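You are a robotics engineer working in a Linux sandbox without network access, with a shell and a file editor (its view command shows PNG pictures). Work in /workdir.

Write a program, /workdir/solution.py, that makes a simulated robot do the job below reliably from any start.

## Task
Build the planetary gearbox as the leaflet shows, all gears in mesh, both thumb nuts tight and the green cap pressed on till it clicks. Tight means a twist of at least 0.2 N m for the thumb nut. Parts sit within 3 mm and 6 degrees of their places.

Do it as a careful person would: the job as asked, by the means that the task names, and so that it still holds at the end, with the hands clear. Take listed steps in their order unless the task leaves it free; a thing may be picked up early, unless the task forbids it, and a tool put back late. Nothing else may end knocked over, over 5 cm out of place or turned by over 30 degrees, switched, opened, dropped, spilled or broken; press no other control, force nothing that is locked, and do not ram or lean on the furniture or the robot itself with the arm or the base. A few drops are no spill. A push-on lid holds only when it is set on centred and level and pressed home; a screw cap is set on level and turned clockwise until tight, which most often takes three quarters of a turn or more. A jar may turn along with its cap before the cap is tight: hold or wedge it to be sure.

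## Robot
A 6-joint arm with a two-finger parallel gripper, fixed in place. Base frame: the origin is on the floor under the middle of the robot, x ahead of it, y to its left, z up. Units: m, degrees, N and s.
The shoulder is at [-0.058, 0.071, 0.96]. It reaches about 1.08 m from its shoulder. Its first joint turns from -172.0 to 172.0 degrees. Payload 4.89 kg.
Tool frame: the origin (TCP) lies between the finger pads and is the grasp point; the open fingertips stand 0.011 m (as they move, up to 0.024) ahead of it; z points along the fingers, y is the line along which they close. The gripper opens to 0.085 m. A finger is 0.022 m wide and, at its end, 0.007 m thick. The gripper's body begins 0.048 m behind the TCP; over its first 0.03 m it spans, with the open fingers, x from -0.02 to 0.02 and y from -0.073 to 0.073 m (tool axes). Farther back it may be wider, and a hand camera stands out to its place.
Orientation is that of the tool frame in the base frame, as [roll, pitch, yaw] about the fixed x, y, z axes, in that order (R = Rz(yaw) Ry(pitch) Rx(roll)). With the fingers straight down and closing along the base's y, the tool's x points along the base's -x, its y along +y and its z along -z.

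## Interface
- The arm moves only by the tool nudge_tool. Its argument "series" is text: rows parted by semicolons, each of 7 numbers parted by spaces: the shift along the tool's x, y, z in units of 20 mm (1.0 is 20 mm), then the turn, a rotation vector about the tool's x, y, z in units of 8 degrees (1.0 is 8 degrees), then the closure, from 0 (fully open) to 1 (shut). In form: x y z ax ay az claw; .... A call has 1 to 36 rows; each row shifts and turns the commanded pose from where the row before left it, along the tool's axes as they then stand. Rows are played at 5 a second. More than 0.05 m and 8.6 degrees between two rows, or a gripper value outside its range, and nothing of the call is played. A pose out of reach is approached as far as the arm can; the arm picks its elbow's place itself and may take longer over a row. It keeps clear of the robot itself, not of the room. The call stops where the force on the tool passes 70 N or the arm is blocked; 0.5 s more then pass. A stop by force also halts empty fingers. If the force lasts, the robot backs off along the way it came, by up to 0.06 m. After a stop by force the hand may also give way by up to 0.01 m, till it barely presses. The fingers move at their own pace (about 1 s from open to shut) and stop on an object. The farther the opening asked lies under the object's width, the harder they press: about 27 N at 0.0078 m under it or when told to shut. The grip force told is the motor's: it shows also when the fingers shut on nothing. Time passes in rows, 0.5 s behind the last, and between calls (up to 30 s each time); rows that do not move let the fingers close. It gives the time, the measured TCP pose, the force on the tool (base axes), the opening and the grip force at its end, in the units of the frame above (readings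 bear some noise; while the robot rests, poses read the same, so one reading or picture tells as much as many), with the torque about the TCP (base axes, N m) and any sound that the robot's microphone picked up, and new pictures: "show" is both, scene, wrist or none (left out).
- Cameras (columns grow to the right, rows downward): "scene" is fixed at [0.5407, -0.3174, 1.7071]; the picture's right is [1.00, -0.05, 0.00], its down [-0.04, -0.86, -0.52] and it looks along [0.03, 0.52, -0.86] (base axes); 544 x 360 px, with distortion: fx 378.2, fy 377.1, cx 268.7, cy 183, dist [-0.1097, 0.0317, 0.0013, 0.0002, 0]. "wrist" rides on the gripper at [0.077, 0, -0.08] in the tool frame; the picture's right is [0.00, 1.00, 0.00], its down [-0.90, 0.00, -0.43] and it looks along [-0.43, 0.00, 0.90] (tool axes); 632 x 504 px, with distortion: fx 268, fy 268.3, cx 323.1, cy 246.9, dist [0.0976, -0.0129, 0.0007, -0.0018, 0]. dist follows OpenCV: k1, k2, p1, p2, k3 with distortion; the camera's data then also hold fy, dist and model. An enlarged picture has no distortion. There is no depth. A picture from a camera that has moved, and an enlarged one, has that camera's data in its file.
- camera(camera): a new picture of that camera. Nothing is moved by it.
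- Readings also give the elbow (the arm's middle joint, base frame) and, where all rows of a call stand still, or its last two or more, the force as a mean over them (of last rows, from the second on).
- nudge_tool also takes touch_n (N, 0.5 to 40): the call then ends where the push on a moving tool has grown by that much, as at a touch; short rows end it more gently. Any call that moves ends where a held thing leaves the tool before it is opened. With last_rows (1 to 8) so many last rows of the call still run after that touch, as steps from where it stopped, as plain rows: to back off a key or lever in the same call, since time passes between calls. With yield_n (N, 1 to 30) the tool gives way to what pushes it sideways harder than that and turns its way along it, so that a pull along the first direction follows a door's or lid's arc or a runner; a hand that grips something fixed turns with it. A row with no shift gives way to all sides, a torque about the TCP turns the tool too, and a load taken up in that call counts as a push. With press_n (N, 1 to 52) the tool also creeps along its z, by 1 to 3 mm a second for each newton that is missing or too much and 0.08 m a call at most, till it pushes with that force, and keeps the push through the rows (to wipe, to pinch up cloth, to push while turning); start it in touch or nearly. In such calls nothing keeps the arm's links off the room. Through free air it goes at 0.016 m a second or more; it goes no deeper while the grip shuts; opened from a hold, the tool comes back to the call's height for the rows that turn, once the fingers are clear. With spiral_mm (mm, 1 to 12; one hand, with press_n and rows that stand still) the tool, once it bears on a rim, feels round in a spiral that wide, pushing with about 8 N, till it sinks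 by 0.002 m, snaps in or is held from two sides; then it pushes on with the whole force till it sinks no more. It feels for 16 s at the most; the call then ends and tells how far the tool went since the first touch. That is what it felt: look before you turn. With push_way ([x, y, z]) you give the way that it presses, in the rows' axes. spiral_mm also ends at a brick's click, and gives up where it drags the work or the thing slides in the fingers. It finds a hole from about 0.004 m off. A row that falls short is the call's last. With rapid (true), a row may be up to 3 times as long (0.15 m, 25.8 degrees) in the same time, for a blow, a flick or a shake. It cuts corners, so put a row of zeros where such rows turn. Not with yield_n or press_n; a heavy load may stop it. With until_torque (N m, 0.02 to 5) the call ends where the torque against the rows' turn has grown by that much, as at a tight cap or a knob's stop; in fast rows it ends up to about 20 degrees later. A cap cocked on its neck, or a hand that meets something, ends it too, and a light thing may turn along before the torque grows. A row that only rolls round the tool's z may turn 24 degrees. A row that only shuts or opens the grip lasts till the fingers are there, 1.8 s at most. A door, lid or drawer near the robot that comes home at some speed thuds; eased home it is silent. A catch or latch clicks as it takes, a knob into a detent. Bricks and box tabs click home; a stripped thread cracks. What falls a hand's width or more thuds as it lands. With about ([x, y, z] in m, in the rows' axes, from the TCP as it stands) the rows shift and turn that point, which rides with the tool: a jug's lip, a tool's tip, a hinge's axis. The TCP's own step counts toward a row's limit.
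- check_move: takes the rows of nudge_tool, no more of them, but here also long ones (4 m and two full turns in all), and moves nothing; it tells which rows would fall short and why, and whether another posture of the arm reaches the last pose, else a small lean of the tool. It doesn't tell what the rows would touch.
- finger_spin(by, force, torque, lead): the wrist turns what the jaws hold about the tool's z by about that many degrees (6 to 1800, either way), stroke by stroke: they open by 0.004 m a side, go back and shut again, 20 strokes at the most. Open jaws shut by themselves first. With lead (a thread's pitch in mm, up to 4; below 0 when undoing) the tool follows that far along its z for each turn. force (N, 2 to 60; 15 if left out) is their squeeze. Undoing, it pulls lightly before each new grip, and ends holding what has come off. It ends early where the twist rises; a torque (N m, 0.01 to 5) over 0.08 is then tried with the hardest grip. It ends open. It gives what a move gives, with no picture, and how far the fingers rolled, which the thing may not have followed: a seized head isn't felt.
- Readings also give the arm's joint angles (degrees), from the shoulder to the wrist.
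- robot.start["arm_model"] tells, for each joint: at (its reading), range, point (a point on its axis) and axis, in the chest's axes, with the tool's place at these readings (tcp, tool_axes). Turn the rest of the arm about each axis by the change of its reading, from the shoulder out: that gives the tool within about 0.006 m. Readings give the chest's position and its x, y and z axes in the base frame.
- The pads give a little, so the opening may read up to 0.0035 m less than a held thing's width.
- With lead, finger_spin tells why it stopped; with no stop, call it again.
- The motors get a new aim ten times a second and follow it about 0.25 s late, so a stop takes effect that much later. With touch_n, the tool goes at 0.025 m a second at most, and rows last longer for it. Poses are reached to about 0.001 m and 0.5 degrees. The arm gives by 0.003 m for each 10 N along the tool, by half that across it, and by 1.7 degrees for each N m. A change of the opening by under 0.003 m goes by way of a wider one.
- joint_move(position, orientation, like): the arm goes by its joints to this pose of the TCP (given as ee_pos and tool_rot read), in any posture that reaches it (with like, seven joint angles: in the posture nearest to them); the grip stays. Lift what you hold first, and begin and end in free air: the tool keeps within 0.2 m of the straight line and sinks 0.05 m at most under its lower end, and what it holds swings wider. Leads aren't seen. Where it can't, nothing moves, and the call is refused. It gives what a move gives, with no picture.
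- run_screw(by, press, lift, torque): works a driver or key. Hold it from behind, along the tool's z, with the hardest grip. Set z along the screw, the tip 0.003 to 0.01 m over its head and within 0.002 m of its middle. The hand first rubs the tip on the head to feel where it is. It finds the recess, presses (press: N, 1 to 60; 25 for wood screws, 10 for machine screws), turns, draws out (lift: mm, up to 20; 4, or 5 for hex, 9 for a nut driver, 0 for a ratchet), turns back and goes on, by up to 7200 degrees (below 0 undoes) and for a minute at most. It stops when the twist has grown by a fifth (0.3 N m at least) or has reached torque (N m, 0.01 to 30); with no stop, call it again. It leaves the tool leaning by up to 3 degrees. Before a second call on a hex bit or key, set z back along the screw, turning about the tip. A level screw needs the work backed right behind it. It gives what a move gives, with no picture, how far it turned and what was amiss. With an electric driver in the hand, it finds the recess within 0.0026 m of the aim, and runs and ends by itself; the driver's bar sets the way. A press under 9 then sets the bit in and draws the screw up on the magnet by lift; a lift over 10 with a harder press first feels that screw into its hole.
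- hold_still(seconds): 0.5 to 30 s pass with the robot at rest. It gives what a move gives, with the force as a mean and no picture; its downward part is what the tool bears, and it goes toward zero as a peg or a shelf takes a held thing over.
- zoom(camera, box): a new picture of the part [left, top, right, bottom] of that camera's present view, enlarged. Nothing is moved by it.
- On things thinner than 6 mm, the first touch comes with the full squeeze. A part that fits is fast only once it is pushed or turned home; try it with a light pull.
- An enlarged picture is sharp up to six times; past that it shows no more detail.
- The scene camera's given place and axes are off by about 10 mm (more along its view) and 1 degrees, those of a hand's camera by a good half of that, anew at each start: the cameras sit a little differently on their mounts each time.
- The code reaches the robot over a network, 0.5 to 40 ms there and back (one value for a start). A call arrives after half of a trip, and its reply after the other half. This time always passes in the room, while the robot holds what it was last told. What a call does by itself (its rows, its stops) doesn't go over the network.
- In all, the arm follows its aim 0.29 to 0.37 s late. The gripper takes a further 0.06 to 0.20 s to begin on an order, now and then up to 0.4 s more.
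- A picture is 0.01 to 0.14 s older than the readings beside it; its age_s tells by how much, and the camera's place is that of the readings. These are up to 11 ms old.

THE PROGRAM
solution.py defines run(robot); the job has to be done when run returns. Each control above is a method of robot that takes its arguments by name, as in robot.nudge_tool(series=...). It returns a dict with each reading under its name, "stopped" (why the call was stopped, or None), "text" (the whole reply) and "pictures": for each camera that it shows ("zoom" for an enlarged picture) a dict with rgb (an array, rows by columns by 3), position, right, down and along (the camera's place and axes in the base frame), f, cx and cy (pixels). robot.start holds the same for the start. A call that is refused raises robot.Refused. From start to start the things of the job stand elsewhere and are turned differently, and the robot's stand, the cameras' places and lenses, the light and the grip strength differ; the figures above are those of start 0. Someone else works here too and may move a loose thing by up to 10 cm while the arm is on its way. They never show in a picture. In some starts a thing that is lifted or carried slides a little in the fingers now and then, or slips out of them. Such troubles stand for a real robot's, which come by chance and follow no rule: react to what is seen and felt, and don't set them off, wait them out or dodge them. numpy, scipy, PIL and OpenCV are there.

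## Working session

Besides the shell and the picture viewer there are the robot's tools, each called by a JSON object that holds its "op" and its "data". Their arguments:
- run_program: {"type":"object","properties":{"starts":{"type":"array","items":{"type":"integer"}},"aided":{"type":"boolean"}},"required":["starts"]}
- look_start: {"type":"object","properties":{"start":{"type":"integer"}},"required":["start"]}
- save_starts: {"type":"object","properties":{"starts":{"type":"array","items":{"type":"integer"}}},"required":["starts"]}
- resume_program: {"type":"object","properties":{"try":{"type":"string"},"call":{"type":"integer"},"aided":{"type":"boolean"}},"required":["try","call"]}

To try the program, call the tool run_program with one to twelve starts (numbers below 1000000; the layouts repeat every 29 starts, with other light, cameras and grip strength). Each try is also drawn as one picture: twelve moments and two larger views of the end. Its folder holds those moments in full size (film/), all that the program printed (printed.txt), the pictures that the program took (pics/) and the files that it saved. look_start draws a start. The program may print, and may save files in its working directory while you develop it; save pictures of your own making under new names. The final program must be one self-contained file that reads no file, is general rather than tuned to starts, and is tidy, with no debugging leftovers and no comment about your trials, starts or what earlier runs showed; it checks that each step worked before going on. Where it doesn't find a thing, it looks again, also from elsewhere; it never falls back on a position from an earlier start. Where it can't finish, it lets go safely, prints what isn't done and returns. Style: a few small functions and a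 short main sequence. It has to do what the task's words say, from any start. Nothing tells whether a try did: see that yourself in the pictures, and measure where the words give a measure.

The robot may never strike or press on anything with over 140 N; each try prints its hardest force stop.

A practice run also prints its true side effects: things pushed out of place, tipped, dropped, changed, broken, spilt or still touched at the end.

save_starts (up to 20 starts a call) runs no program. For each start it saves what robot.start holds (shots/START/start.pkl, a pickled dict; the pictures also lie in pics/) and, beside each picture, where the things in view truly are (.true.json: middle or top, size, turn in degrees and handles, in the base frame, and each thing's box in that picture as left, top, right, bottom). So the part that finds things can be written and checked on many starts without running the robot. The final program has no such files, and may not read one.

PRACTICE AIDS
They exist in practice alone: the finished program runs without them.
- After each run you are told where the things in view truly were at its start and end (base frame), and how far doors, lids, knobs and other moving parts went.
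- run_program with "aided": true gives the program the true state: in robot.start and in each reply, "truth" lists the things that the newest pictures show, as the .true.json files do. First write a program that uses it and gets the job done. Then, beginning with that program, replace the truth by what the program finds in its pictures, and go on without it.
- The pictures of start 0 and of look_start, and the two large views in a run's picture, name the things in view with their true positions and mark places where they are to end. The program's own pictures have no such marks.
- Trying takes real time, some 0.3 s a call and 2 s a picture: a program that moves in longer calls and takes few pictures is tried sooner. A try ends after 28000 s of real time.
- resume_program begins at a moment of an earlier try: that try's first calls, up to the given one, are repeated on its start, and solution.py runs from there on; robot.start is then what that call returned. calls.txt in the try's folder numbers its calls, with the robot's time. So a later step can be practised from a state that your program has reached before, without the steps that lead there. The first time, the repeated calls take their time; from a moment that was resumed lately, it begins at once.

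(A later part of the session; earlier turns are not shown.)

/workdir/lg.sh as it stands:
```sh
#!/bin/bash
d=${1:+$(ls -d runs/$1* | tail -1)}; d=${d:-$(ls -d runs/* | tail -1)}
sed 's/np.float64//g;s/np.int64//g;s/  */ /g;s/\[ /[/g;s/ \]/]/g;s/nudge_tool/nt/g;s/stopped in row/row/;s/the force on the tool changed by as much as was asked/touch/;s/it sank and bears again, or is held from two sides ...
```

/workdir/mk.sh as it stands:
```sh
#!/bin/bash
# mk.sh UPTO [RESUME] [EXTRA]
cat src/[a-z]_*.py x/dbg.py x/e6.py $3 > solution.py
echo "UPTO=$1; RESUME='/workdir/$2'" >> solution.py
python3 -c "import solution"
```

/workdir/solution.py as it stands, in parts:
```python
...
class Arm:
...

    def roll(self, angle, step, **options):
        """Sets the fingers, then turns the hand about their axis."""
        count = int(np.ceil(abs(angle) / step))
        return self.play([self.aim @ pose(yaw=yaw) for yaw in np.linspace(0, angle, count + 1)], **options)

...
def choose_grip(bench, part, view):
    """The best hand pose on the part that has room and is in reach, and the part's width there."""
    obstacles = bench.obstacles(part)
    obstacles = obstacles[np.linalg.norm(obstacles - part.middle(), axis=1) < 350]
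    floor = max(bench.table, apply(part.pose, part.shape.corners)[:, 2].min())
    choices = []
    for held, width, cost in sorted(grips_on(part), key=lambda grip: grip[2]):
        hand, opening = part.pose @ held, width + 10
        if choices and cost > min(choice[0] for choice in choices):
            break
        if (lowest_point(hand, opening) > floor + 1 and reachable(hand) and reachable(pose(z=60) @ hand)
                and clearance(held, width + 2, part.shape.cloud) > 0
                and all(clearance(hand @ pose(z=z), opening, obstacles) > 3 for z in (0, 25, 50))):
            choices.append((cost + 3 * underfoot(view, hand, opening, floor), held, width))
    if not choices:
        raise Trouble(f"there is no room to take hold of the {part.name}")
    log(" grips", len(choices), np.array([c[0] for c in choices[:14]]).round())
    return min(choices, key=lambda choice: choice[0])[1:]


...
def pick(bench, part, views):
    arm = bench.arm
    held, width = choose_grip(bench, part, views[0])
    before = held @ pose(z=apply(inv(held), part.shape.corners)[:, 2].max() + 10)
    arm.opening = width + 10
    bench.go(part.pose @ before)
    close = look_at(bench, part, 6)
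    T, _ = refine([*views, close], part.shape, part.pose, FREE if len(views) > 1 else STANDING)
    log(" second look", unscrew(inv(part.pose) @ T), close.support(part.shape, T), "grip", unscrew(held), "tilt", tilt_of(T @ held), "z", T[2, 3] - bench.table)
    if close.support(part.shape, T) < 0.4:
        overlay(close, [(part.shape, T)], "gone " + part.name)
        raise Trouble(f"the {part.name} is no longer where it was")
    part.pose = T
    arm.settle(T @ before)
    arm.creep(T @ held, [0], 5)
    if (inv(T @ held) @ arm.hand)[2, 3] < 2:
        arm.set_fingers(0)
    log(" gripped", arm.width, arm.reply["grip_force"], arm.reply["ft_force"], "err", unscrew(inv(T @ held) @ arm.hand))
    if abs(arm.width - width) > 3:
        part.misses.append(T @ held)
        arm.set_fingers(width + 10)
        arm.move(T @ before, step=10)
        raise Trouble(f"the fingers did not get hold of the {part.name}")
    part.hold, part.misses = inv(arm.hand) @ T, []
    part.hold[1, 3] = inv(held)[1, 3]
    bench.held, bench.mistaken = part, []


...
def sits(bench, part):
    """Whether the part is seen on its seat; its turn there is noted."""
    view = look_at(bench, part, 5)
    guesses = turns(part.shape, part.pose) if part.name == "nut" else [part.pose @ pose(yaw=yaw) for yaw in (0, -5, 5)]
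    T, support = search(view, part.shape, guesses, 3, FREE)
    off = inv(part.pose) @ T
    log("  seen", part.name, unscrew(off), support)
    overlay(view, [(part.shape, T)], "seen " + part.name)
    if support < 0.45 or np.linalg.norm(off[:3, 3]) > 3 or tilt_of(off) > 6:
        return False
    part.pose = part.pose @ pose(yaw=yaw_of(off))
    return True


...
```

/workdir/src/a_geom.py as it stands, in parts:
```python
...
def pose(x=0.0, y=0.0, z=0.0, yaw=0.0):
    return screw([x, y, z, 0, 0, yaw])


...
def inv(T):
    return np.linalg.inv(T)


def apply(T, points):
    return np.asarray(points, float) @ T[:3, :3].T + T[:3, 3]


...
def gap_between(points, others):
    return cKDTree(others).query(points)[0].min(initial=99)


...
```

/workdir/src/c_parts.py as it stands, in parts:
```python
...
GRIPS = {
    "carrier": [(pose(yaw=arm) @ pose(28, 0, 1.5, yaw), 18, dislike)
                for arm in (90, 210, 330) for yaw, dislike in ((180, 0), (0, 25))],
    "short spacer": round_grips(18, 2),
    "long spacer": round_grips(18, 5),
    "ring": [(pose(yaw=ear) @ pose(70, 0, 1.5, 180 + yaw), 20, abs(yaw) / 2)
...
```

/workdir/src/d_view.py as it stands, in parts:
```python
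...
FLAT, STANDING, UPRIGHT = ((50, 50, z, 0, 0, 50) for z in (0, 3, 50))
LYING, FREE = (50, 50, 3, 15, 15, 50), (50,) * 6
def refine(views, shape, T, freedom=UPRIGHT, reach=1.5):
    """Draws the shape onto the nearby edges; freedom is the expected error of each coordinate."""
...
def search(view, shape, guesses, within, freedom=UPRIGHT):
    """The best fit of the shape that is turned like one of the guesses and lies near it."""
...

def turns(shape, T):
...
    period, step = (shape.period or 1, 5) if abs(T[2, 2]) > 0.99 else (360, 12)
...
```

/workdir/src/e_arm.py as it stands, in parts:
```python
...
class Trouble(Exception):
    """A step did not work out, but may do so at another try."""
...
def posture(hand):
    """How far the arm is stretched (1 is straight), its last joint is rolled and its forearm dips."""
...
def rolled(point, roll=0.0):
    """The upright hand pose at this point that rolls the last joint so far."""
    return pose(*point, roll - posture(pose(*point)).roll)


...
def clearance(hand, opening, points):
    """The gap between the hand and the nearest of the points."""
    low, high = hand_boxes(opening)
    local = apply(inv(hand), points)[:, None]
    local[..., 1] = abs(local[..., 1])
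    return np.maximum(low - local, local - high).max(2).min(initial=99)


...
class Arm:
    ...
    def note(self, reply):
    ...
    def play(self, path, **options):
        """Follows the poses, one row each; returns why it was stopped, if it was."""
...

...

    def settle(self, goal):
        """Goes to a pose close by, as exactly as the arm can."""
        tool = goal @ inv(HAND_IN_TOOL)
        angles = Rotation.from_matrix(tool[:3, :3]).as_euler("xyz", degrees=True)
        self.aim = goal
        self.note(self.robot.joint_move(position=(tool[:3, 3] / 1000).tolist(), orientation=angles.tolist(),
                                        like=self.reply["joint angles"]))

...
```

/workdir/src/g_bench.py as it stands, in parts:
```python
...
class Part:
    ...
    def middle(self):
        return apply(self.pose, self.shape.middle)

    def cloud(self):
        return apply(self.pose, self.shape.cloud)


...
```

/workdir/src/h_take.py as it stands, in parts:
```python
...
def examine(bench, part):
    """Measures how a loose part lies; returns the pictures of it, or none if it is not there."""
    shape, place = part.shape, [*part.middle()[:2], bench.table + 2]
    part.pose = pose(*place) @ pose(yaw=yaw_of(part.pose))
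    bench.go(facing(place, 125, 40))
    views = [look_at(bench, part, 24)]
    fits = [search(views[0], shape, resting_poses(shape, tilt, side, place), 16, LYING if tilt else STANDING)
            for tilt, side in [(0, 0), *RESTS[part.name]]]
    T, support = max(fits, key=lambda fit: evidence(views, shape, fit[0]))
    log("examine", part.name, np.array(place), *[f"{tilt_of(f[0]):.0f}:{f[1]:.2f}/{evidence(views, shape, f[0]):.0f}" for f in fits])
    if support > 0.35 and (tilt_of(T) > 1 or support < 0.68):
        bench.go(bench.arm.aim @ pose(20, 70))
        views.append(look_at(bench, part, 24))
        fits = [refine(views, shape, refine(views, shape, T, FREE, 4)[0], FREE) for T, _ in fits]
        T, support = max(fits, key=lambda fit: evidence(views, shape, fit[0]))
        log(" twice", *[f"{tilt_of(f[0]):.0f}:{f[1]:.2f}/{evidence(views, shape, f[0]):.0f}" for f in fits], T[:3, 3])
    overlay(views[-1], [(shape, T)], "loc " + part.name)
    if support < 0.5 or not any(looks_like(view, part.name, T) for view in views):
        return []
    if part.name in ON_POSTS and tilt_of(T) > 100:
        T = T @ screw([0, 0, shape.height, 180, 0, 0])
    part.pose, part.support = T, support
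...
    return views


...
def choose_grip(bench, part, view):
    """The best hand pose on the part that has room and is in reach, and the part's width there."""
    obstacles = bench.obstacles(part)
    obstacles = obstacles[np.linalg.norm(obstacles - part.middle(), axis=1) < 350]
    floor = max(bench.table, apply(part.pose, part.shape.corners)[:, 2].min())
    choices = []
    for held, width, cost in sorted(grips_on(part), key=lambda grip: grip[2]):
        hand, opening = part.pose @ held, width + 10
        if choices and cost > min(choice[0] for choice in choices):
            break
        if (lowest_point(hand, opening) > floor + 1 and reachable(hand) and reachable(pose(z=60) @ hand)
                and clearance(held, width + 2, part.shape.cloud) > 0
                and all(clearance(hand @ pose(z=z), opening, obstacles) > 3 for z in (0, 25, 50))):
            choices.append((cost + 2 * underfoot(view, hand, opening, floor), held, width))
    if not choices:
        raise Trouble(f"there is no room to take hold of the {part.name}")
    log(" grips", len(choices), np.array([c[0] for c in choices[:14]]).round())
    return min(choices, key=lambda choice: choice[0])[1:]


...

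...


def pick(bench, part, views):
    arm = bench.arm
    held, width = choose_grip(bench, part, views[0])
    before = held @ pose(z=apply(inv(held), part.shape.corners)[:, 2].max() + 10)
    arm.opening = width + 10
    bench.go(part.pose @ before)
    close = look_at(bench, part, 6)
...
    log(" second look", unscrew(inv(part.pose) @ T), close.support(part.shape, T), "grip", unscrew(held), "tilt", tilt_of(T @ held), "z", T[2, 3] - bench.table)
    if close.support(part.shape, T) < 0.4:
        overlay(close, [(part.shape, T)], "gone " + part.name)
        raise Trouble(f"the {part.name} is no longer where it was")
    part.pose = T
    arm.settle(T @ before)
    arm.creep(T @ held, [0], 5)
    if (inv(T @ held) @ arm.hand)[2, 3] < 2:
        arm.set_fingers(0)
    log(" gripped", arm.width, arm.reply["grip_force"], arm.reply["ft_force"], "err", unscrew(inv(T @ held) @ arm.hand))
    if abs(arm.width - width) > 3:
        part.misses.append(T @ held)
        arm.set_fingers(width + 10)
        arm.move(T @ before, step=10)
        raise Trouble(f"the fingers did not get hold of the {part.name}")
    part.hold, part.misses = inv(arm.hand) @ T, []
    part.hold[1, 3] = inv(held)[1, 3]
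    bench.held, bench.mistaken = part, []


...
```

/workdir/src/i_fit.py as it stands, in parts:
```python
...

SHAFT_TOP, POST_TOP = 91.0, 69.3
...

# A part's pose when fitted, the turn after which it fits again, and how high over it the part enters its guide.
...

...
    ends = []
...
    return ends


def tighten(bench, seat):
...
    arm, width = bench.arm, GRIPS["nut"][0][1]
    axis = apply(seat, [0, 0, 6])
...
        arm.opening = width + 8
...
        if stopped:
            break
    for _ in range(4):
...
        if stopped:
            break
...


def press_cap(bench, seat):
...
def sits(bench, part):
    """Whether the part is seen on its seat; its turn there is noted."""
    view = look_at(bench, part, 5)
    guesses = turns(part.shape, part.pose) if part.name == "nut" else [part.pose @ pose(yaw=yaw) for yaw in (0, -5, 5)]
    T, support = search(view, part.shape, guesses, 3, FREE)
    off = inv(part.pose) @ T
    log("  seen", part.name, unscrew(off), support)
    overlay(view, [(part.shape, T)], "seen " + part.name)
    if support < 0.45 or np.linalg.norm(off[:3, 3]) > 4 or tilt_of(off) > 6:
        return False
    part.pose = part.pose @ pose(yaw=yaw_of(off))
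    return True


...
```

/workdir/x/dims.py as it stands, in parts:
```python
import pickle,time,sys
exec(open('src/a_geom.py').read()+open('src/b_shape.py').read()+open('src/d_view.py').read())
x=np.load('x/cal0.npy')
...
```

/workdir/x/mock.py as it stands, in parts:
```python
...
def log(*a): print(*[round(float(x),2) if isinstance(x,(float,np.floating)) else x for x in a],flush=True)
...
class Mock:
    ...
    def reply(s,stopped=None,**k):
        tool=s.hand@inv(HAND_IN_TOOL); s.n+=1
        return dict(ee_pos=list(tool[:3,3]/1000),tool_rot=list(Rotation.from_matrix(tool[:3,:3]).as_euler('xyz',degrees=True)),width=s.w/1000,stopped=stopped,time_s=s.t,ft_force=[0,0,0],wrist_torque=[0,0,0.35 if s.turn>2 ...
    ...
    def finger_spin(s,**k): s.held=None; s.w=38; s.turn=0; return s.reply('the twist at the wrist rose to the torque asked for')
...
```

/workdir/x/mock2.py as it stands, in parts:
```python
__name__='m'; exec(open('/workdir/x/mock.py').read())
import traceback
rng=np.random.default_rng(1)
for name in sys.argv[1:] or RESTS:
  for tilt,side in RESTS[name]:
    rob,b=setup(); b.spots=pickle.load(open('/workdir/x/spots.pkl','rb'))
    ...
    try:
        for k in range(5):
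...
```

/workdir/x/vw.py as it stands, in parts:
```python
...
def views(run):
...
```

```bash
cd /workdir && cat > x/ed.py <<'E'
def sub(f,a,b):
    f='/workdir/src/'+f if not f.startswith('/') else f
    s=open(f).read(); assert s.count(a)==1,(f,s.count(a),a); open(f,'w').write(s.replace(a,b))
def fn(f,name,new):
    f='/workdir/src/'+f; s=open(f).read(); a=s.index('\ndef '+name+'(')+1; b=s.index('\n\n\n',a)
    open(f,'w').write(s[:a]+new.strip('\n')+s[b:] if new else s[:a]+s[b+3:])
E
python3 - <<'E'
exec(open('/workdir/x/ed.py').read())
fn('d_view.py','turns','''
def turns(shape, T):
    """The pose T at every distinct turn of the shape about the vertical through its middle."""
    period, step = (shape.period or 1, 5) if abs(T[2, 2]) > 0.99 else (360, 12)
    pivot = pose(*apply(T, shape.middle))
    return [pivot @ pose(yaw=yaw) @ inv(pivot) @ T for yaw in np.arange(0, period, step * min(1, 40 / shape.radius))]
''')
sub('h_take.py','''    T, _ = refine([*views, close], part.shape, part.pose, FREE if len(views) > 1 else STANDING)
''','''    T, _ = refine([*views, close], part.shape, crossing(views[0], close, part), FREE if len(views) > 1 else STANDING)
''')
sub('h_take.py','def pick(bench, part, views):','''def crossing(first, second, part):
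    """The part's pose, slid along the first line of sight to where the second picture has it."""
    seen = apply(search(second, part.shape, [part.pose], 5, FLAT)[0], part.shape.middle)
    rays = np.c_[part.middle() - first.camera[:3, 3], seen - second.camera[:3, 3]]
    return pose(*rays[:, 0] * np.clip(np.linalg.lstsq(rays, seen - part.middle(), rcond=None)[0][0], -0.02, 0.02)) @ part.pose


def pick(bench, part, views):''')
sub('h_take.py','cost + 3 * underfoot','cost + 2 * underfoot')
sub('h_take.py','''    part.pose, part.support = T, support
    return views''','''    part.pose, part.support = T, support
    bench.loose = [other for other in bench.loose if other is part or gap_between([other.middle()], part.cloud()) > 7]
    return views''')
fn('i_fit.py','tighten','''
def free_rolls(bench, point, opening):
    """The range of the wrist's roll, round the present one, in which the hand keeps off the leaflet."""
    ends = []
    for step in (-5, 5):
        roll = posture(bench.arm.hand).roll
        while abs(roll + step) < 158 and clearance(rolled(point, roll + step), opening, bench.leaflet) > 12:
            roll += step
        ends.append(roll)
    return ends


def tighten(bench, seat):
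    """Runs the nut down its post with a light grip, stroke by stroke, then twists it tight."""
    arm, width = bench.arm, GRIPS["nut"][0][1]
    axis = apply(seat, [0, 0, 6])
    arm.settle(rolled(axis, posture(arm.hand).roll))
    end, start = free_rolls(bench, axis, width + 8)
    for _ in range(int(2400 / max(start - end, 100))):
        arm.opening = width + 8
        arm.roll_to(start)
        arm.opening = width - 5
        stopped = arm.roll_to(end, until_torque=0.11)
        log(" stroke", posture(arm.hand).roll, arm.hand[:3, 3] - axis, arm.width, arm.reply["grip_force"], arm.reply["ft_force"], arm.reply["wrist_torque"])
        if arm.width < width - 4:
            raise Trouble("the nut is no longer between the fingers")
        if stopped:
            break
    for _ in range(4):
        stopped = arm.note(arm.robot.finger_spin(by=900, force=20, torque=NUT_TORQUE, lead=1.0))
        log(" spin", arm.reply["fingers rolled"], stopped)
        if stopped:
            break
    arm.opening = arm.width
    arm.settle(rolled(axis + [0, 0, 20], posture(arm.hand).roll))
    if "torque asked" not in str(stopped):
        raise Trouble("the nut does not tighten")
''')
sub('i_fit.py','SHAFT_TOP, POST_TOP = 91.0, 69.3\n','SHAFT_TOP, POST_TOP = 91.0, 69.3\nNUT_TORQUE = 0.3\n')
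sub('i_fit.py','np.linalg.norm(off[:3, 3]) > 3','np.linalg.norm(off[:3, 3]) > 4')
sub('e_arm.py','''    def roll(self, angle, step, **options):
        """Sets the fingers, then turns the hand about their axis."""
        count = int(np.ceil(abs(angle) / step))
        return self.play([self.aim @ pose(yaw=yaw) for yaw in np.linspace(0, angle, count + 1)], **options)''','''    def roll_to(self, roll, **options):
        """Sets the fingers, then turns the hand quickly about their axis."""
        angle = roll - posture(self.aim).roll
        return self.play([self.aim @ pose(yaw=yaw) for yaw in np.linspace(0, angle, int(abs(angle) / 23) + 2)], **options)''')
E
timeout 500 python3 x/mock2.py carrier sun crank > v/mock2.txt 2>&1; grep -E "RESULT|mock: [TO]" v/mock2.txt | uniq | cut -c1-150
```

```text
== RESULT carrier 90 regrasps 1 true tilt 0 11
== RESULT carrier 106 regrasps 1 true tilt 0 10
== RESULT carrier 180 regrasps 2 true tilt 0 13
== RESULT sun 113 regrasps 1 true tilt 0 11
== RESULT sun 113 regrasps 1 true tilt 0 10
== RESULT sun 180 regrasps 2 true tilt 0 14
== RESULT crank 90 regrasps 1 true tilt 0 12
== RESULT crank 122 regrasps 1 true tilt 0 11
== RESULT crank 122 regrasps 2 true tilt 0 14
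== RESULT crank 163 Hopeless('no crank is to be found')
```

```bash
cd /workdir && grep -E -A22 "===== (crank 163)" v/mock2.txt | cut -c1-190; timeout 300 python3 x/mock.py > v/mock.txt 2>&1; grep -E "TROUBLE|mock:|Error" v/mock.txt | head; tail -2 v/mock.txt
```

```text
===== crank 163 180
examine crank [520. 250. 742.] 0:0.11/-130 86:0.12/-134 87:0.13/-123 124:0.06/-167 124:0.10/-148 172:0.14/-109
 known crank 0.67[496 199 743]
examine crank [496.26 199.03 742.  ] 0:0.45/-2 96:0.22/-84 100:0.22/-86 131:0.31/-59 123:0.14/-127 163:0.81/144
 twice 6:0.34/-86 100:0.15/-204 105:0.10/-223 138:0.27/-152 136:0.19/-227 163:0.79/289 [495.69 199.93 758.78]
 grips 2 [478. 480.]
 second look [-0.1  -0.05  0.23 -0.08  0.02 -0.01] 0.89 grip [-30.53   0.     0.59 160.38  -0.    81.72] tilt 37.13 z 18.53
 gripped 18.01 0 [0, 0, 0] err [ 0.  0. -0.  0.  0. -0.]
 set down [475.01 410.18 748.17 -24.39 -43.68 -54.78] short -1.0 tilt 78.0
   mock: rest crank 78 -> 90
examine crank [478.82 404.   742.  ] 0:0.11/-147 104:0.17/-103 95:0.15/-76 116:0.14/-117 125:0.12/-122 160:0.13/-105
 known crank
 known crank
 known crank 0.00[490 399 742]
examine crank [489.66 399.38 742.  ] 0:0.13/-128 83:0.19/-71 83:0.27/-71 122:0.12/-138 118:0.15/-126 165:0.13/-116
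 known crank
 known crank 0.00[489 399 742]
examine crank [489.32 398.9  742.  ] 0:0.13/-127 83:0.19/-69 83:0.27/-67 115:0.13/-130 121:0.14/-128 169:0.12/-131
 known crank
Traceback (most recent call last):
  File "/workdir/x/mock2.py", line 12, in <module>
    part,views=locate(b,name)
               ~~~~~~^^^^^^^^
=== ('cap', 0, 83) 454 128
```

```bash
cd /workdir && ./mk.sh 20 none
```

```text
(no output)
```

{"op": "run_program", "data": {"starts": [1,2,3,4,7,14]}}

```text
start 1: the program ran to its end; ended at 955 s after 494 calls; force stops 1, the hardest at 91 N; side effects: none; picture: runs/018_start1/film.png
truly, at the start (base frame, m): gearbox base middle [0.674, 0.381, 0.785], turned 86.0 degrees; planet carrier middle [0.708, 0.725, 0.758], turned -90.0 degrees; short spacer middle [0.47, 0.404, 0.745], turned -96.0 degrees; short spacer middle [0.487, 0.66, 0.749], turned -68.0 degrees; ring gear middle [0.693, 0.582, 0.749], turned -90.0 degrees; planet gear middle [0.541, 0.417, 0.75], turned 103.0 degrees; planet gear middle [0.567, 0.514, 0.754], turned 86.0 degrees; planet gear middle [0.571, 0.677, 0.754], turned -104.0 degrees; sun gear middle [0.42, 0.712, 0.754], turned 166.0 degrees; planet carrier middle [0.601, -0.15, 0.754], turned 172.0 degrees; long spacer middle [0.773, 0.37, 0.749], turned -10.0 degrees; long spacer middle [0.465, 0.278, 0.749], turned 103.0 degrees; ring gear middle [0.688, 0.134, 0.749], turned -90.0 degrees; planet gear middle [0.499, 0.032, 0.754], turned -24.0 degrees; planet gear middle [0.649, 0.009, 0.754], turned -107.0 degrees; planet gear middle [0.592, 0.134, 0.754], turned -147.0 degrees
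truly, at the end (base frame, m): gearbox base middle [0.674, 0.381, 0.785], turned 86.0 degrees; planet carrier middle [0.671, 0.388, 0.769], turned 25.0 degrees; ring gear middle [0.674, 0.381, 0.797], turned -94.0 degrees; planet gear middle [0.657, 0.356, 0.773], turned 101.0 degrees; planet gear middle [0.704, 0.379, 0.773], turned 72.0 degrees; planet gear middle [0.672, 0.351, 0.802], turned -107.0 degrees; sun gear middle [0.674, 0.381, 0.777], turned 115.0 degrees; planet carrier middle [0.681, 0.384, 0.798], turned -65.0 degrees; long spacer middle [0.679, 0.45, 0.783], turned -29.0 degrees; long spacer middle [0.669, 0.311, 0.783], turned 144.0 degrees; ring gear middle [0.674, 0.381, 0.768], turned -94.0 degrees; planet gear middle [0.649, 0.398, 0.802], turned -19.0 degrees; planet gear middle [0.701, 0.394, 0.802], turned -77.0 degrees; planet gear middle [0.661, 0.408, 0.773], turned 162.0 degrees; sun gear middle [0.674, 0.381, 0.806], turned -66.0 degrees; hand crank middle [0.672, 0.378, 0.828], turned -126.0 degrees
Trying again: the ring is no longer where it was
Trying again: stopped in row 18: the force on the tool passed its limit at 91 N (the readings are from after the stop); the commanded pose is now the measured one
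done

start 2: the program ran to its end; ended at 872 s after 476 calls; force stops 0; side effects: none; picture: runs/018_start2/film.png
truly, at the start (base frame, m): gearbox base middle [0.597, 0.24, 0.785], turned -53.0 degrees; planet carrier middle [0.377, 0.553, 0.758], turned -45.0 degrees; short spacer middle [0.499, 0.168, 0.745], turned -17.0 degrees; short spacer middle [0.273, 0.244, 0.745], turned -72.0 degrees; ring gear middle [0.467, 0.442, 0.749], turned -45.0 degrees; planet gear middle [0.424, 0.179, 0.75], turned -9.0 degrees; planet gear middle [0.419, 0.289, 0.754], turned -129.0 degrees; planet gear middle [0.325, 0.305, 0.754], turned 98.0 degrees; sun gear middle [0.298, 0.482, 0.758], turned -45.0 degrees; planet carrier middle [0.952, -0.027, 0.754], turned -50.0 degrees; long spacer middle [0.69, 0.098, 0.753], turned 130.0 degrees; long spacer middle [0.648, 0.391, 0.749], turned -167.0 degrees; ring gear middle [0.781, 0.128, 0.749], turned -45.0 degrees; planet gear middle [0.49, 0.082, 0.75], turned 140.0 degrees; planet gear middle [0.691, -0.036, 0.754], turned 71.0 degrees; planet gear middle [0.668, -0.134, 0.75], turned -153.0 degrees
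truly, at the end (base frame, m): gearbox base middle [0.597, 0.24, 0.785], turned -52.0 degrees; planet carrier middle [0.603, 0.245, 0.769], turned -50.0 degrees; ring gear middle [0.596, 0.241, 0.797], turned -52.0 degrees; planet gear middle [0.569, 0.251, 0.773], turned -13.0 degrees; planet gear middle [0.602, 0.211, 0.773], turned -73.0 degrees; planet gear middle [0.575, 0.261, 0.802], turned 67.0 degrees; sun gear middle [0.597, 0.241, 0.806], turned -76.0 degrees; planet carrier middle [0.604, 0.243, 0.798], turned -74.0 degrees; long spacer middle [0.639, 0.185, 0.783], turned 137.0 degrees; long spacer middle [0.554, 0.296, 0.783], turned -160.0 degrees; ring gear middle [0.597, 0.24, 0.768], turned -53.0 degrees; planet gear middle [0.62, 0.26, 0.773], turned 168.0 degrees; planet gear middle [0.59, 0.212, 0.802], turned 125.0 degrees; planet gear middle [0.625, 0.249, 0.802], turned -114.0 degrees; sun gear middle [0.597, 0.241, 0.777], turned 48.0 degrees; hand crank middle [0.594, 0.238, 0.828], turned -135.0 degrees
done

start 3: the program ran to its end; ended at 984 s after 535 calls; force stops 0; side effects: none; picture: runs/018_start3/film.png
truly, at the start (base frame, m): gearbox base middle [0.564, 0.294, 0.785], turned -42.0 degrees; planet carrier middle [0.341, 0.589, 0.758], turned -45.0 degrees; short spacer middle [0.451, 0.672, 0.745], turned -100.0 degrees; short spacer middle [0.624, 0.369, 0.745], turned -150.0 degrees; ring gear middle [0.38, 0.419, 0.749], turned -32.0 degrees; planet gear middle [0.319, 0.279, 0.754], turned -174.0 degrees; planet gear middle [0.494, 0.646, 0.75], turned -146.0 degrees; planet gear middle [0.423, 0.192, 0.75], turned -101.0 degrees; sun gear middle [0.212, 0.318, 0.754], turned -104.0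 degrees; planet carrier middle [0.857, 0.073, 0.758], turned -45.0 degrees; long spacer middle [0.878, -0.092, 0.749], turned -148.0 degrees; long spacer middle [0.677, -0.054, 0.753], turned -45.0 degrees; ring gear middle [0.746, 0.163, 0.749], turned -45.0 degrees; planet gear middle [0.589, 0.005, 0.754], turned -30.0 degrees; planet gear middle [0.925, 0.158, 0.75], turned 34.0 degrees; planet gear middle [0.453, 0.115, 0.75], turned 17.0 degrees
truly, at the end (base frame, m): gearbox base middle [0.564, 0.294, 0.785], turned -41.0 degrees; planet carrier middle [0.571, 0.297, 0.798], turned -69.0 degrees; ring gear middle [0.564, 0.294, 0.768], turned -41.0 degrees; planet gear middle [0.584, 0.317, 0.773], turned -179.0 degrees; planet gear middle [0.56, 0.265, 0.802], turned -154.0 degrees; planet gear middle [0.534, 0.3, 0.773], turned -87.0 degrees; sun gear middle [0.564, 0.294, 0.806], turned -148.0 degrees; planet carrier middle [0.569, 0.3, 0.769], turned -41.0 degrees; long spacer middle [0.617, 0.247, 0.783], turned -113.0 degrees; long spacer middle [0.511, 0.34, 0.783], turned -7.0 degrees; ring gear middle [0.564, 0.294, 0.797], turned -42.0 degrees; planet gear middle [0.541, 0.313, 0.802], turned -3.0 degrees; planet gear middle [0.592, 0.305, 0.802], turned 55.0 degrees; planet gear middle [0.574, 0.266, 0.773], turned -26.0 degrees; hand crank middle [0.561, 0.292, 0.828], turned -148.0 degrees; thumb nut middle [0.511, 0.34, 0.81], turned 52.0 degrees
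done

start 4: the program ran to its end; ended at 279 s after 97 calls; force stops 0; side effects: none; picture: runs/018_start4/film.png
truly, at the start (base frame, m): gearbox base middle [0.41, 0.212, 0.785], turned 159.0 degrees; planet carrier middle [0.268, 0.599, 0.758], turned -45.0 degrees; short spacer middle [0.407, 0.036, 0.745], turned -127.0 degrees; short spacer middle [0.225, 0.463, 0.749], turned -43.0 degrees; ring gear middle [0.36, 0.488, 0.749], turned -45.0 degrees; planet gear middle [0.58, 0.353, 0.75], turned 129.0 degrees; planet gear middle [0.486, 0.373, 0.75], turned -98.0 degrees; planet gear middle [0.109, 0.345, 0.75], turned 153.0 degrees; sun gear middle [0.208, 0.416, 0.758], turned -104.0 degrees; planet carrier middle [0.902, 0.151, 0.754], turned 31.0 degrees; long spacer middle [0.496, 0.085, 0.753], turned -86.0 degrees; long spacer middle [0.679, -0.088, 0.753], turned 125.0 degrees; ring gear middle [0.675, 0.163, 0.749], turned -45.0 degrees; planet gear middle [0.654, -0.022, 0.754], turned -107.0 degrees; planet gear middle [0.476, -0.02, 0.75], turned 163.0 degrees; planet gear middle [0.539, 0.031, 0.754], turned -38.0 degrees
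truly, at the end (base frame, m): gearbox base middle [0.41, 0.212, 0.785], turned 159.0 degrees; planet carrier middle [0.268, 0.599, 0.758], turned -45.0 degrees; short spacer middle [0.407, 0.036, 0.745], turned -127.0 degrees; short spacer middle [0.225, 0.463, 0.749], turned -43.0 degrees; ring gear middle [0.36, 0.488, 0.749], turned -45.0 degrees; planet gear middle [0.58, 0.353, 0.75], turned 129.0 degrees; planet gear middle [0.486, 0.373, 0.75], turned -98.0 degrees; planet gear middle [0.109, 0.345, 0.75], turned 153.0 degrees; sun gear middle [0.208, 0.416, 0.758], turned -104.0 degrees; planet carrier middle [0.902, 0.151, 0.754], turned 31.0 degrees; long spacer middle [0.496, 0.085, 0.753], turned -86.0 degrees; long spacer middle [0.679, -0.088, 0.753], turned 125.0 degrees; ring gear middle [0.675, 0.163, 0.749], turned -45.0 degrees; planet gear middle [0.654, -0.022, 0.754], turned -107.0 degrees; planet gear middle [0.476, -0.02, 0.75], turned 163.0 degrees; planet gear middle [0.539, 0.031, 0.754], turned -38.0 degrees
FAILED error("OpenCV(4.12.0) /io/opencv/modules/imgproc/src/resize.cpp:4211: error: (-215:Assertion failed) inv_scale_x > 0 in function 'resize'\n")

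start 7: the program ran to its end; ended at 943 s after 503 calls; force stops 1, the hardest at 102 N; side effects: none; picture: runs/018_start7/film.png
truly, at the start (base frame, m): gearbox base middle [0.655, 0.365, 0.785], turned -137.0 degrees; planet carrier middle [0.447, 0.695, 0.758], turned -45.0 degrees; short spacer middle [0.559, 0.416, 0.745], turned 110.0 degrees; short spacer middle [0.487, 0.281, 0.745], turned -69.0 degrees; ring gear middle [0.549, 0.597, 0.749], turned -45.0 degrees; planet gear middle [0.521, 0.373, 0.75], turned -153.0 degrees; planet gear middle [0.5, 0.48, 0.754], turned -57.0 degrees; planet gear middle [0.343, 0.404, 0.75], turned 53.0 degrees; sun gear middle [0.292, 0.561, 0.758], turned 142.0 degrees; planet carrier middle [1.082, 0.098, 0.754], turned -133.0 degrees; long spacer middle [0.79, 0.101, 0.753], turned -58.0 degrees; long spacer middle [0.642, 0.201, 0.753], turned -149.0 degrees; ring gear middle [0.843, 0.276, 0.749], turned -48.0 degrees; planet gear middle [0.915, -0.057, 0.75], turned -172.0 degrees; planet gear middle [0.683, 0.122, 0.754], turned -148.0 degrees; planet gear middle [0.833, 0.124, 0.754], turned 144.0 degrees
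truly, at the end (base frame, m): gearbox base middle [0.655, 0.365, 0.785], turned -137.0 degrees; planet carrier middle [0.662, 0.367, 0.769], turned -80.0 degrees; short spacer middle [0.706, 0.413, 0.757], turned 155.0 degrees; ring gear middle [0.655, 0.365, 0.797], turned -137.0 degrees; planet gear middle [0.635, 0.388, 0.773], turned 152.0 degrees; planet gear middle [0.645, 0.337, 0.773], turned -29.0 degrees; planet gear middle [0.642, 0.338, 0.802], turned 44.0 degrees; sun gear middle [0.655, 0.366, 0.777], turned 96.0 degrees; planet carrier middle [0.65, 0.372, 0.798], turned 35.0 degrees; long spacer middle [0.604, 0.317, 0.783], turned -29.0 degrees; long spacer middle [0.706, 0.413, 0.783], turned -98.0 degrees; ring gear middle [0.655, 0.365, 0.768], turned -137.0 degrees; planet gear middle [0.684, 0.368, 0.802], turned -136.0 degrees; planet gear middle [0.684, 0.371, 0.773], turned -118.0 degrees; planet gear middle [0.637, 0.39, 0.802], turned 134.0 degrees; sun gear middle [0.655, 0.365, 0.806], turned 164.0 degrees
Trying again: the carrier has to be taken hold of anew
Trying again: the fingers did not get hold of the sun
Trying again: stopped in row 6: the force on the tool passed its limit at 102 N (the readings are from after the stop); the commanded pose is now the measured one
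done

start 14: the program ran to its end; ended at 547 s after 318 calls; force stops 0; side effects: none; picture: runs/018_start14/film.png
truly, at the start (base frame, m): gearbox base middle [0.733, -0.289, 0.785], turned -146.0 degrees; planet carrier middle [1.033, -0.075, 0.758], turned -97.0 degrees; short spacer middle [0.564, -0.194, 0.745], turned 162.0 degrees; short spacer middle [0.773, -0.033, 0.749], turned 138.0 degrees; ring gear middle [0.902, -0.149, 0.749], turned -135.0 degrees; planet gear middle [0.865, 0.018, 0.754], turned -134.0 degrees; planet gear middle [0.682, -0.174, 0.75], turned 96.0 degrees; planet gear middle [0.733, -0.062, 0.754], turned -45.0 degrees; sun gear middle [0.708, 0.046, 0.754], turned -47.0 degrees; planet carrier middle [0.43, -0.338, 0.758], turned -14.0 degrees; long spacer middle [0.346, -0.381, 0.753], turned -133.0 degrees; long spacer middle [0.44, -0.465, 0.753], turned 131.0 degrees; ring gear middle [0.586, -0.468, 0.749], turned -135.0 degrees; planet gear middle [0.534, -0.146, 0.75], turned 130.0 degrees; planet gear middle [0.357, -0.463, 0.754], turned -25.0 degrees; planet gear middle [0.524, -0.395, 0.754], turned -180.0 degrees
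truly, at the end (base frame, m): gearbox base middle [0.732, -0.289, 0.785], turned -146.0 degrees; planet carrier middle [0.994, -0.07, 0.758], turned -58.0 degrees; short spacer middle [0.791, -0.25, 0.757], turned 120.0 degrees; ring gear middle [0.732, -0.289, 0.768], turned -146.0 degrees; planet gear middle [0.87, 0.017, 0.754], turned -135.0 degrees; planet gear middle [0.716, -0.264, 0.773], turned 78.0 degrees; planet gear middle [0.719, -0.316, 0.773], turned -132.0 degrees; sun gear middle [0.732, -0.288, 0.777], turned -57.0 degrees; planet carrier middle [0.74, -0.288, 0.769], turned -86.0 degrees; long spacer middle [0.346, -0.381, 0.753], turned -133.0 degrees; long spacer middle [0.44, -0.465, 0.753], turned 131.0 degrees; ring gear middle [0.586, -0.468, 0.749], turned -135.0 degrees; planet gear middle [0.534, -0.146, 0.75], turned 130.0 degrees; planet gear middle [0.357, -0.463, 0.754], turned -25.0 degrees; planet gear middle [0.762, -0.287, 0.773], turned -131.0 degrees; sun gear middle [0.632, -0.632, 0.754], turned -79.0 degrees
Trying again: the planet does not sit well between the fingers
Trying again: the planet does not sit well between the fingers
Trying again: the base is not to be seen
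Trying again: the fingers did not get hold of the carrier
Trying again: the fingers did not get hold of the carrier
Trying again: it found no way there; nothing moved
Trying again: it found no way there; nothing moved
Trying again: it found no way there; nothing moved
Trying again: it found no way there; nothing moved
Trying again: it found no way there; nothing moved
Trying again: it found no way there; nothing moved
Trying again: it found no way there; nothing moved
FAILED Hopeless('the carrier could not be fitted')
```

```bash
cd /workdir && for d in runs/018_*; do echo "#### $d"; ./lg.sh ${d#runs/} | grep -E "TROUBLE|LOST|FAILED|Error|Hopeless|BASE AG|left the|times|set down" | cut -c1-200 | head -20;  ./lg.sh ${d#runs/} | grep "=== step" | tail -1; done
```

```text
#### runs/018_start1
[297.3 c154] TROUBLE the planet does not sit well between the fingers
[305.2 c156] set down [625.71 -110.43 753.46 0. 0. 155.52] short -0.16 tilt 0.1
[321.6 c167] TROUBLE the planet does not sit well between the fingers
[328.8 c169] set down [626.55 -110.78 752.58 0. 0. 155.52] short 0.23 tilt 0.2
[440.2 c247] BASE AGAIN [716.93 -189.28 740.14 0. 0. 63.89] 0.08
[440.2 c247] TROUBLE the base is not to be seen
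[445.1 c249] set down [595. -143.66 743.8 6.69 -10.73 63.68] short 55.67 tilt 0.08
[469.0 c262] TROUBLE the fingers did not get hold of the carrier
[494.9 c277] TROUBLE the fingers did not get hold of the carrier
[508.3 c286] TROUBLE it found no way there; nothing moved
[516.9 c291] TROUBLE it found no way there; nothing moved
[525.5 c296] TROUBLE it found no way there; nothing moved
[534.1 c301] TROUBLE it found no way there; nothing moved
[537.7 c306] TROUBLE it found no way there; nothing moved
[541.1 c311] TROUBLE it found no way there; nothing moved
[544.4 c316] TROUBLE it found no way there; nothing moved
[544.4 c316] FAILED Traceback (most recent call last):
 raise Hopeless(f"the {name} could not be fitted")
<run_path>.Hopeless: the carrier could not be fitted
[547.3 c318] times {'nt': [144, 575, 403], 'zoom': [113, 171, 0], 'joint_move': [21, 46, 24], 'nt+touch_n': [29, 181, 86], 'nt+press_n': [1, 16, 6], 'nt+press_n+spiral_mm': [3, 75, 29]} cpu 89.74
[419.1 c230] === step 8 ('carrier', 0, 45) real 924.97 cpu 65.52
#### runs/018_start14
[297.3 c154] TROUBLE the planet does not sit well between the fingers
[305.2 c156] set down [625.71 -110.43 753.46 0. 0. 155.52] short -0.16 tilt 0.1
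[321.6 c167] TROUBLE the planet does not sit well between the fingers
[328.8 c169] set down [626.55 -110.78 752.58 0. 0. 155.52] short 0.23 tilt 0.2
[440.2 c247] BASE AGAIN [716.93 -189.28 740.14 0. 0. 63.89] 0.08
[440.2 c247] TROUBLE the base is not to be seen
[445.1 c249] set down [595. -143.66 743.8 6.69 -10.73 63.68] short 55.67 tilt 0.08
[469.0 c262] TROUBLE the fingers did not get hold of the carrier
[494.9 c277] TROUBLE the fingers did not get hold of the carrier
[508.3 c286] TROUBLE it found no way there; nothing moved
[516.9 c291] TROUBLE it found no way there; nothing moved
[525.5 c296] TROUBLE it found no way there; nothing moved
[534.1 c301] TROUBLE it found no way there; nothing moved
[537.7 c306] TROUBLE it found no way there; nothing moved
[541.1 c311] TROUBLE it found no way there; nothing moved
[544.4 c316] TROUBLE it found no way there; nothing moved
[544.4 c316] FAILED Traceback (most recent call last):
 raise Hopeless(f"the {name} could not be fitted")
<run_path>.Hopeless: the carrier could not be fitted
[547.3 c318] times {'nt': [144, 575, 403], 'zoom': [113, 171, 0], 'joint_move': [21, 46, 24], 'nt+touch_n': [29, 181, 86], 'nt+press_n': [1, 16, 6], 'nt+press_n+spiral_mm': [3, 75, 29]} cpu 89.74
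[419.1 c230] === step 8 ('carrier', 0, 45) real 924.97 cpu 65.52
#### runs/018_start2
[872.4 c476] times {'nt': [212, 1189, 583], 'zoom': [152, 228, 0], 'joint_move': [45, 71, 43], 'nt+touch_n': [55, 337, 152], 'nt+press_n+spiral_mm': [6, 173, 48], 'nt+press_n': [4, 226, 19], 'finger_s
[867.9 c474] === step 20 real 2425.42 cpu 89.3
#### runs/018_start3
[983.9 c535] times {'nt': [241, 1269, 674], 'zoom': [183, 274, 0], 'joint_move': [45, 67, 44], 'nt+touch_n': [55, 350, 155], 'nt+press_n+spiral_mm': [6, 266, 71], 'nt+press_n': [3, 106, 14], 'finger_s
[979.4 c533] === step 20 real 2574.52 cpu 107.11
#### runs/018_start4
[276.0 c95] FAILED Traceback (most recent call last):
[278.7 c97] times {'nt': [50, 303, 279], 'zoom': [47, 81, 0]} cpu 133.77
[107.3 c47] === step 0 ('carrier', 0, 16) real 214.66 cpu 42.14
#### runs/018_start7
[373.5 c210] TROUBLE the carrier has to be taken hold of anew
[382.6 c212] set down [752.87 214.07 744.59 -27.15 -1.55 -171.41] short 4.5 tilt 0.0
[623.1 c360] TROUBLE the fingers did not get hold of the sun
[633.9 c367] TROUBLE row 6: the force on the tool passed its limit at 102 N (the readings are from after the stop); the commanded pose is now the measured one
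[942.9 c503] times {'nt': [227, 1125, 631], 'zoom': [158, 235, 0], 'joint_move': [47, 66, 45], 'nt+touch_n': [58, 314, 159], 'nt+press_n+spiral_mm': [6, 203, 57], 'nt+press_n': [5, 235, 25], 'finger_s
[938.3 c501] === step 20 real 2375.28 cpu 100.36
```

```bash
cd /workdir && sed -i 's|^d=.*|d=runs/$1; [ -d "$d" -a -n "$1" ] \|\| d=$(ls -d runs/$1* \| tail -1)|' lg.sh && ./lg.sh 018_start1 | grep -B22 -A8 "91 N (the readings are from after the stop); the" | cut -c1-220; echo; echo; ./lg.sh 018_start1 | grep -B5 -A8 "no longer" | cut -c1-220; echo; ./lg.sh 018_start7 | grep -B16 -A8 "102 N (the readings are from after the stop); the" | cut -c1-220
```

```text
[188.1 c90] gripped 17.5 30.0 [0.0, 1.3, 0.1] err [0.87 -0.52 0.07 0.1 0.2 -0.]
[192.7 c92] hold [0.44 -0.02 0.33] [0.15 0.67 0.] 0.88 17.5
[192.7 c93] base there 0.65
[196.3 c95] entry err [-0.2 0.39 0.16 0.1 0.2 0.05] [-0.1, 0.2, 0.2] roll 70.49
[196.3 c96] ! nt row 3: sank None [-1.0, -1.1, 0.9]
[208.8 c96] pressed [-0.34 0.26 0.16 -0.4 -0.2 -0.45] [-1.0, -1.1, 0.9] [0.04, 0.02, 0.01] 17.5
[213.3 c100] base [0.22 -0.23 0. 0. 0. 0.06] 0.72
[213.3 c101] seen short spacer [0.05 0.29 -0.04 0.51 -0.22 5.] 0.91
[214.4 c102] === step 3 ('ring', 0, 23) real 444.36 cpu 46.62
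[217.7 c104] examine ring [693.08 581.76 742.4] 0:0.86/166
[217.7 c104] grips 22 [25. 24. 31. 56. 43. 31. 31. 44. 55. 44. 30. 44. 60. 52.]
[224.1 c106] second look [-0. 0. 0.03 0. 0. 0.] 0.04 grip [-70. 0. 1.5 0. 0. -0.] tilt 0.0 z 4.03
[224.1 c106] TROUBLE the ring is no longer where it was
[229.4 c108] examine ring [693.06 582.02 742.4] 0:0.09/-154
[231.4 c110] known ring 0.77[688 134 744] 0.73[680 645 744] 0.00[922 991 742] 0.00[1019 651 742] 0.00[988 695 742] 0.00[885 831 742] 0.00[820 384 742] 0.00[669 483 742]
[238.9 c112] examine ring [669.28 483.22 742.4] 0:0.16/-58
[238.9 c112] known ring 0.77[688 134 744] 0.73[680 645 744] 0.00[922 991 742] 0.00[1019 651 742] 0.00[988 695 742] 0.00[885 831 742] 0.00[820 384 742]
[241.5 c114] examine ring [820.28 383.87 742.4] 0:0.18/-89
[241.5 c114] known ring 0.77[688 134 744] 0.73[680 645 744] 0.00[922 991 742] 0.00[1019 651 742] 0.00[988 695 742] 0.00[885 831 742]
[245.7 c116] examine ring [688.4 134.49 742.4] 0:0.80/156
[245.7 c116] grips 12 [28. 21. 36. 27. 63. 57. 53. 55. 32. 49. 25. 42.]
[245.7 c117] ! nt row 18: the force on the tool passed its limit at 91 N (the readings are from after the stop) None [-1.8, 0.0, 5.9]
[250.9 c117] TROUBLE row 18: the force on the tool passed its limit at 91 N (the readings are from after the stop); the commanded pose is now the measured one
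[255.0 c119] examine ring [687.94 134.11 742.4] 0:0.85/165
[255.0 c119] grips 12 [26. 18. 32. 25. 59. 44. 40. 35. 30. 41. 28. 33.]
[260.1 c121] second look [-0.05 0.01 0.02 0. 0. -0.01] 0.73 grip [-70. 0. 1.5 0. 0. -0.] tilt 0.0 z 4.03
[265.0 c124] gripped 19.8 29.9 [-0.2, -0.3, 0.5] err [-0.85 0.47 0.27 0.1 0.2 0.15]
[268.5 c126] hold [-0.18 -0.33 0.13] [0.04 -0.07 -0.27] 0.85 19.8
[268.5 c127] base there 0.8
[271.9 c129] entry err [-0.06 0.06 0.56 0.2 0.1 -0.22] [-0.4, 0.5, -0.7] roll -109.15
[271.9 c130] ! nt row 3: sank None [0.4, 1.0, 0.7]


[213.3 c101] seen short spacer [0.05 0.29 -0.04 0.51 -0.22 5.] 0.91
[214.4 c102] === step 3 ('ring', 0, 23) real 444.36 cpu 46.62
[217.7 c104] examine ring [693.08 581.76 742.4] 0:0.86/166
[217.7 c104] grips 22 [25. 24. 31. 56. 43. 31. 31. 44. 55. 44. 30. 44. 60. 52.]
[224.1 c106] second look [-0. 0. 0.03 0. 0. 0.] 0.04 grip [-70. 0. 1.5 0. 0. -0.] tilt 0.0 z 4.03
[224.1 c106] TROUBLE the ring is no longer where it was
[229.4 c108] examine ring [693.06 582.02 742.4] 0:0.09/-154
[231.4 c110] known ring 0.77[688 134 744] 0.73[680 645 744] 0.00[922 991 742] 0.00[1019 651 742] 0.00[988 695 742] 0.00[885 831 742] 0.00[820 384 742] 0.00[669 483 742]
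[238.9 c112] examine ring [669.28 483.22 742.4] 0:0.16/-58
[238.9 c112] known ring 0.77[688 134 744] 0.73[680 645 744] 0.00[922 991 742] 0.00[1019 651 742] 0.00[988 695 742] 0.00[885 831 742] 0.00[820 384 742]
[241.5 c114] examine ring [820.28 383.87 742.4] 0:0.18/-89
[241.5 c114] known ring 0.77[688 134 744] 0.73[680 645 744] 0.00[922 991 742] 0.00[1019 651 742] 0.00[988 695 742] 0.00[885 831 742]
[245.7 c116] examine ring [688.4 134.49 742.4] 0:0.80/156
[245.7 c116] grips 12 [28. 21. 36. 27. 63. 57. 53. 55. 32. 49. 25. 42.]

[598.6 c343] entry err [-0.2 -0.03 0.48 -0.1 -0.2 0.1] [-0.9, -0.6, -0.4] roll 6.41
[602.6 c344] lowered [0.33 -0.08 0.18 -0.1 -0.2 0.1] [0.7, 0.9, -0.3] 16.3
[606.6 c348] base [0.07 0.27 0. 0. 0. -0.04] 0.82
[606.6 c349] seen planet [-0.52 0.02 -0.54 0.1 0.04 1.74] 0.85
[606.6 c350] seen carrier [-0.54 0.09 0.77 0.09 1.06 -0.27] 0.57
[608.7 c351] === step 15 ('sun', 0, 53) real 1274.07 cpu 78.53
[612.9 c353] examine sun [982.91 35.88 741.97] 0:0.81/247 112:0.21/-149 112:0.20/-152 177:0.25/-120
[612.9 c353] grips 1 [0.]
[616.0 c355] second look [0.48 -0.01 -1.12 0. 0. 0.] 0.77 grip [0. 0. 22.5 0. 0. 150.] tilt 0.0 z -0.58
[620.6 c358] gripped 0.2 19.7 [0.4, 0.2, -0.6] err [0.95 -0.45 -0.59 -0.2 0.1 -0.11]
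[623.1 c360] TROUBLE the fingers did not get hold of the sun
[624.0 c362] examine sun [983.95 35.78 741.97] 0:0.01/-218 114:0.01/-180 114:0.01/-181 179:0.01/-201
[625.8 c364] known sun 0.64[915 15 740] 0.00[1141 173 742]
[631.1 c366] examine sun [914.8 15.2 741.97] 0:0.82/230 113:0.25/-121 113:0.24/-122 180:0.22/-119
[631.1 c366] grips 1 [0.]
[631.1 c367] ! nt row 6: the force on the tool passed its limit at 102 N (the readings are from after the stop) None [-2.9, 1.7, 5.9]
[633.9 c367] TROUBLE row 6: the force on the tool passed its limit at 102 N (the readings are from after the stop); the commanded pose is now the measured one
[636.2 c369] examine sun [915.09 15.34 741.97] 0:0.79/192 113:0.20/-147 112:0.19/-161 178:0.36/-41
[636.2 c369] grips 1 [0.]
[639.3 c371] second look [0.05 0.06 -0.16 0. 0. -0.06] 0.88 grip [0. 0. 22.5 0. 0. 150.] tilt 0.0 z 0.39
[643.9 c374] gripped 15.9 26.0 [0.1, 0.4, 0.8] err [0.18 -0.86 -0.07 0. -0.1 0.16]
[648.5 c376] hold [-0.14 -0.12 -0.27] [0.29 0.2 0.13] 0.86 15.9
[648.5 c377] base there 0.75
[651.2 c379] entry err [-0.04 -0.64 0.32 -0.1 -0.1 -0.16] [-0.6, 0.0, 0.0] roll -6.55
[656.5 c380] lowered [0.57 -0.08 -0.28 -0.1 0. -0.16] [1.6, 0.0, -0.8] 15.9
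```

```bash
cd /workdir && ./lg.sh 018_start4 | cut -c1-220 | head -60
```

```text
[42.7 c30] calibration [-2.64 -0.35 -9.93 0.27 -0.3 -0.15] [410.16 212.28 740.12 0. 0. 159.1] [0.72 0.62 0.72 0.67 0.79 0.72 0.72 0.76 0.72 0.71 0.72 0.65]
[100.7 c46] carrier 0.72[262 595 742] 0.67[905 144 741]
[100.7 c46] short spacer 0.94[407 36 742] 0.87[225 464 742]
[100.7 c46] long spacer 0.92[496 84 742] 0.86[681 -88 741] 0.61[624 213 742]
[100.7 c46] ring 0.88[359 488 743] 0.87[675 164 744]
[100.7 c46] planet 0.64[109 345 741] 0.64[485 372 740] 0.62[539 30 741] 0.60[579 352 741] 0.60[653 -23 742] 0.58[475 -20 741]
[100.7 c46] sun 0.58[208 416 741] 0.57[578 132 741]
[100.7 c46] nut 0.87[776 -118 741] 0.79[123 499 741]
[100.7 c46] crank 0.74[251 309 742]
[100.7 c46] cap 0.91[827 183 742]
[100.7 c46] spots 554 [[292.0, 376.0], [296.0, 375.0], [616.0, 61.0], [634.0, 57.0]]
[107.3 c47] === step 0 ('carrier', 0, 16) real 214.66 cpu 42.14
[110.8 c49] examine carrier [261.9 595.17 742.12] 0:0.00/0 90:0.00/0 106:0.00/0 180:0.00/0
[114.5 c51] known carrier 0.67[905 144 741]
[126.6 c53] examine carrier [905.38 144.02 742.12] 0:0.00/0 90:0.00/0 106:0.00/0 180:0.00/0
[129.4 c55] known carrier
[190.2 c71] known carrier 0.71[261 596 741]
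[200.2 c73] examine carrier [261.25 595.56 742.12] 0:0.00/0 90:0.00/0 106:0.00/0 180:0.00/0
[203.9 c75] known carrier 0.00[894 145 742]
[216.1 c77] examine carrier [893.98 144.62 742.12] 0:0.00/0 90:0.00/0 106:0.00/0 180:0.00/0
[216.1 c77] known carrier
[266.5 c93] known carrier 0.79[904 143 741]
[276.0 c95] FAILED Traceback (most recent call last):
 File "solution.py", line 1393, in run
 if k<UPTO: fit(bench,STEPS[k])
 ~~~^^^^^^^^^^^^^^^^
 File "solution.py", line 1304, in fit
 part, views = locate(bench, name)
 ~~~~~~^^^^^^^^^^^^^
 File "solution.py", line 918, in locate
 views = examine(bench, part)
 File "solution.py", line 891, in examine
 fits = [search(views[0], shape, resting_poses(shape, tilt, side, place), 16, LYING if tilt else STANDING)
 ~~~~~~^^^^^^^^^^^^^^^^^^^^^^^^^^^^^^^^^^^^^^^^^^^^^^^^^^^^^^^^^^^^^^^^^^^^^^^^^^^^^^^^^^^^^^^^^^^
 File "solution.py", line 390, in search
 field = edge_field(cv2.resize(view.rgb, None, fx=shrink, fy=shrink, interpolation=cv2.INTER_AREA))
 ~~~~~~~~~~^^^^^^^^^^^^^^^^^^^^^^^^^^^^^^^^^^^^^^^^^^^^^^^^^^^^^^^^^^^^^^^^^^^^
cv2.error: OpenCV(4.12.0) /io/opencv/modules/imgproc/src/resize.cpp:4211: error: (-215:Assertion failed) inv_scale_x > 0 in function 'resize'


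[278.7 c97] times {'nt': [50, 303, 279], 'zoom': [47, 81, 0]} cpu 133.77
```

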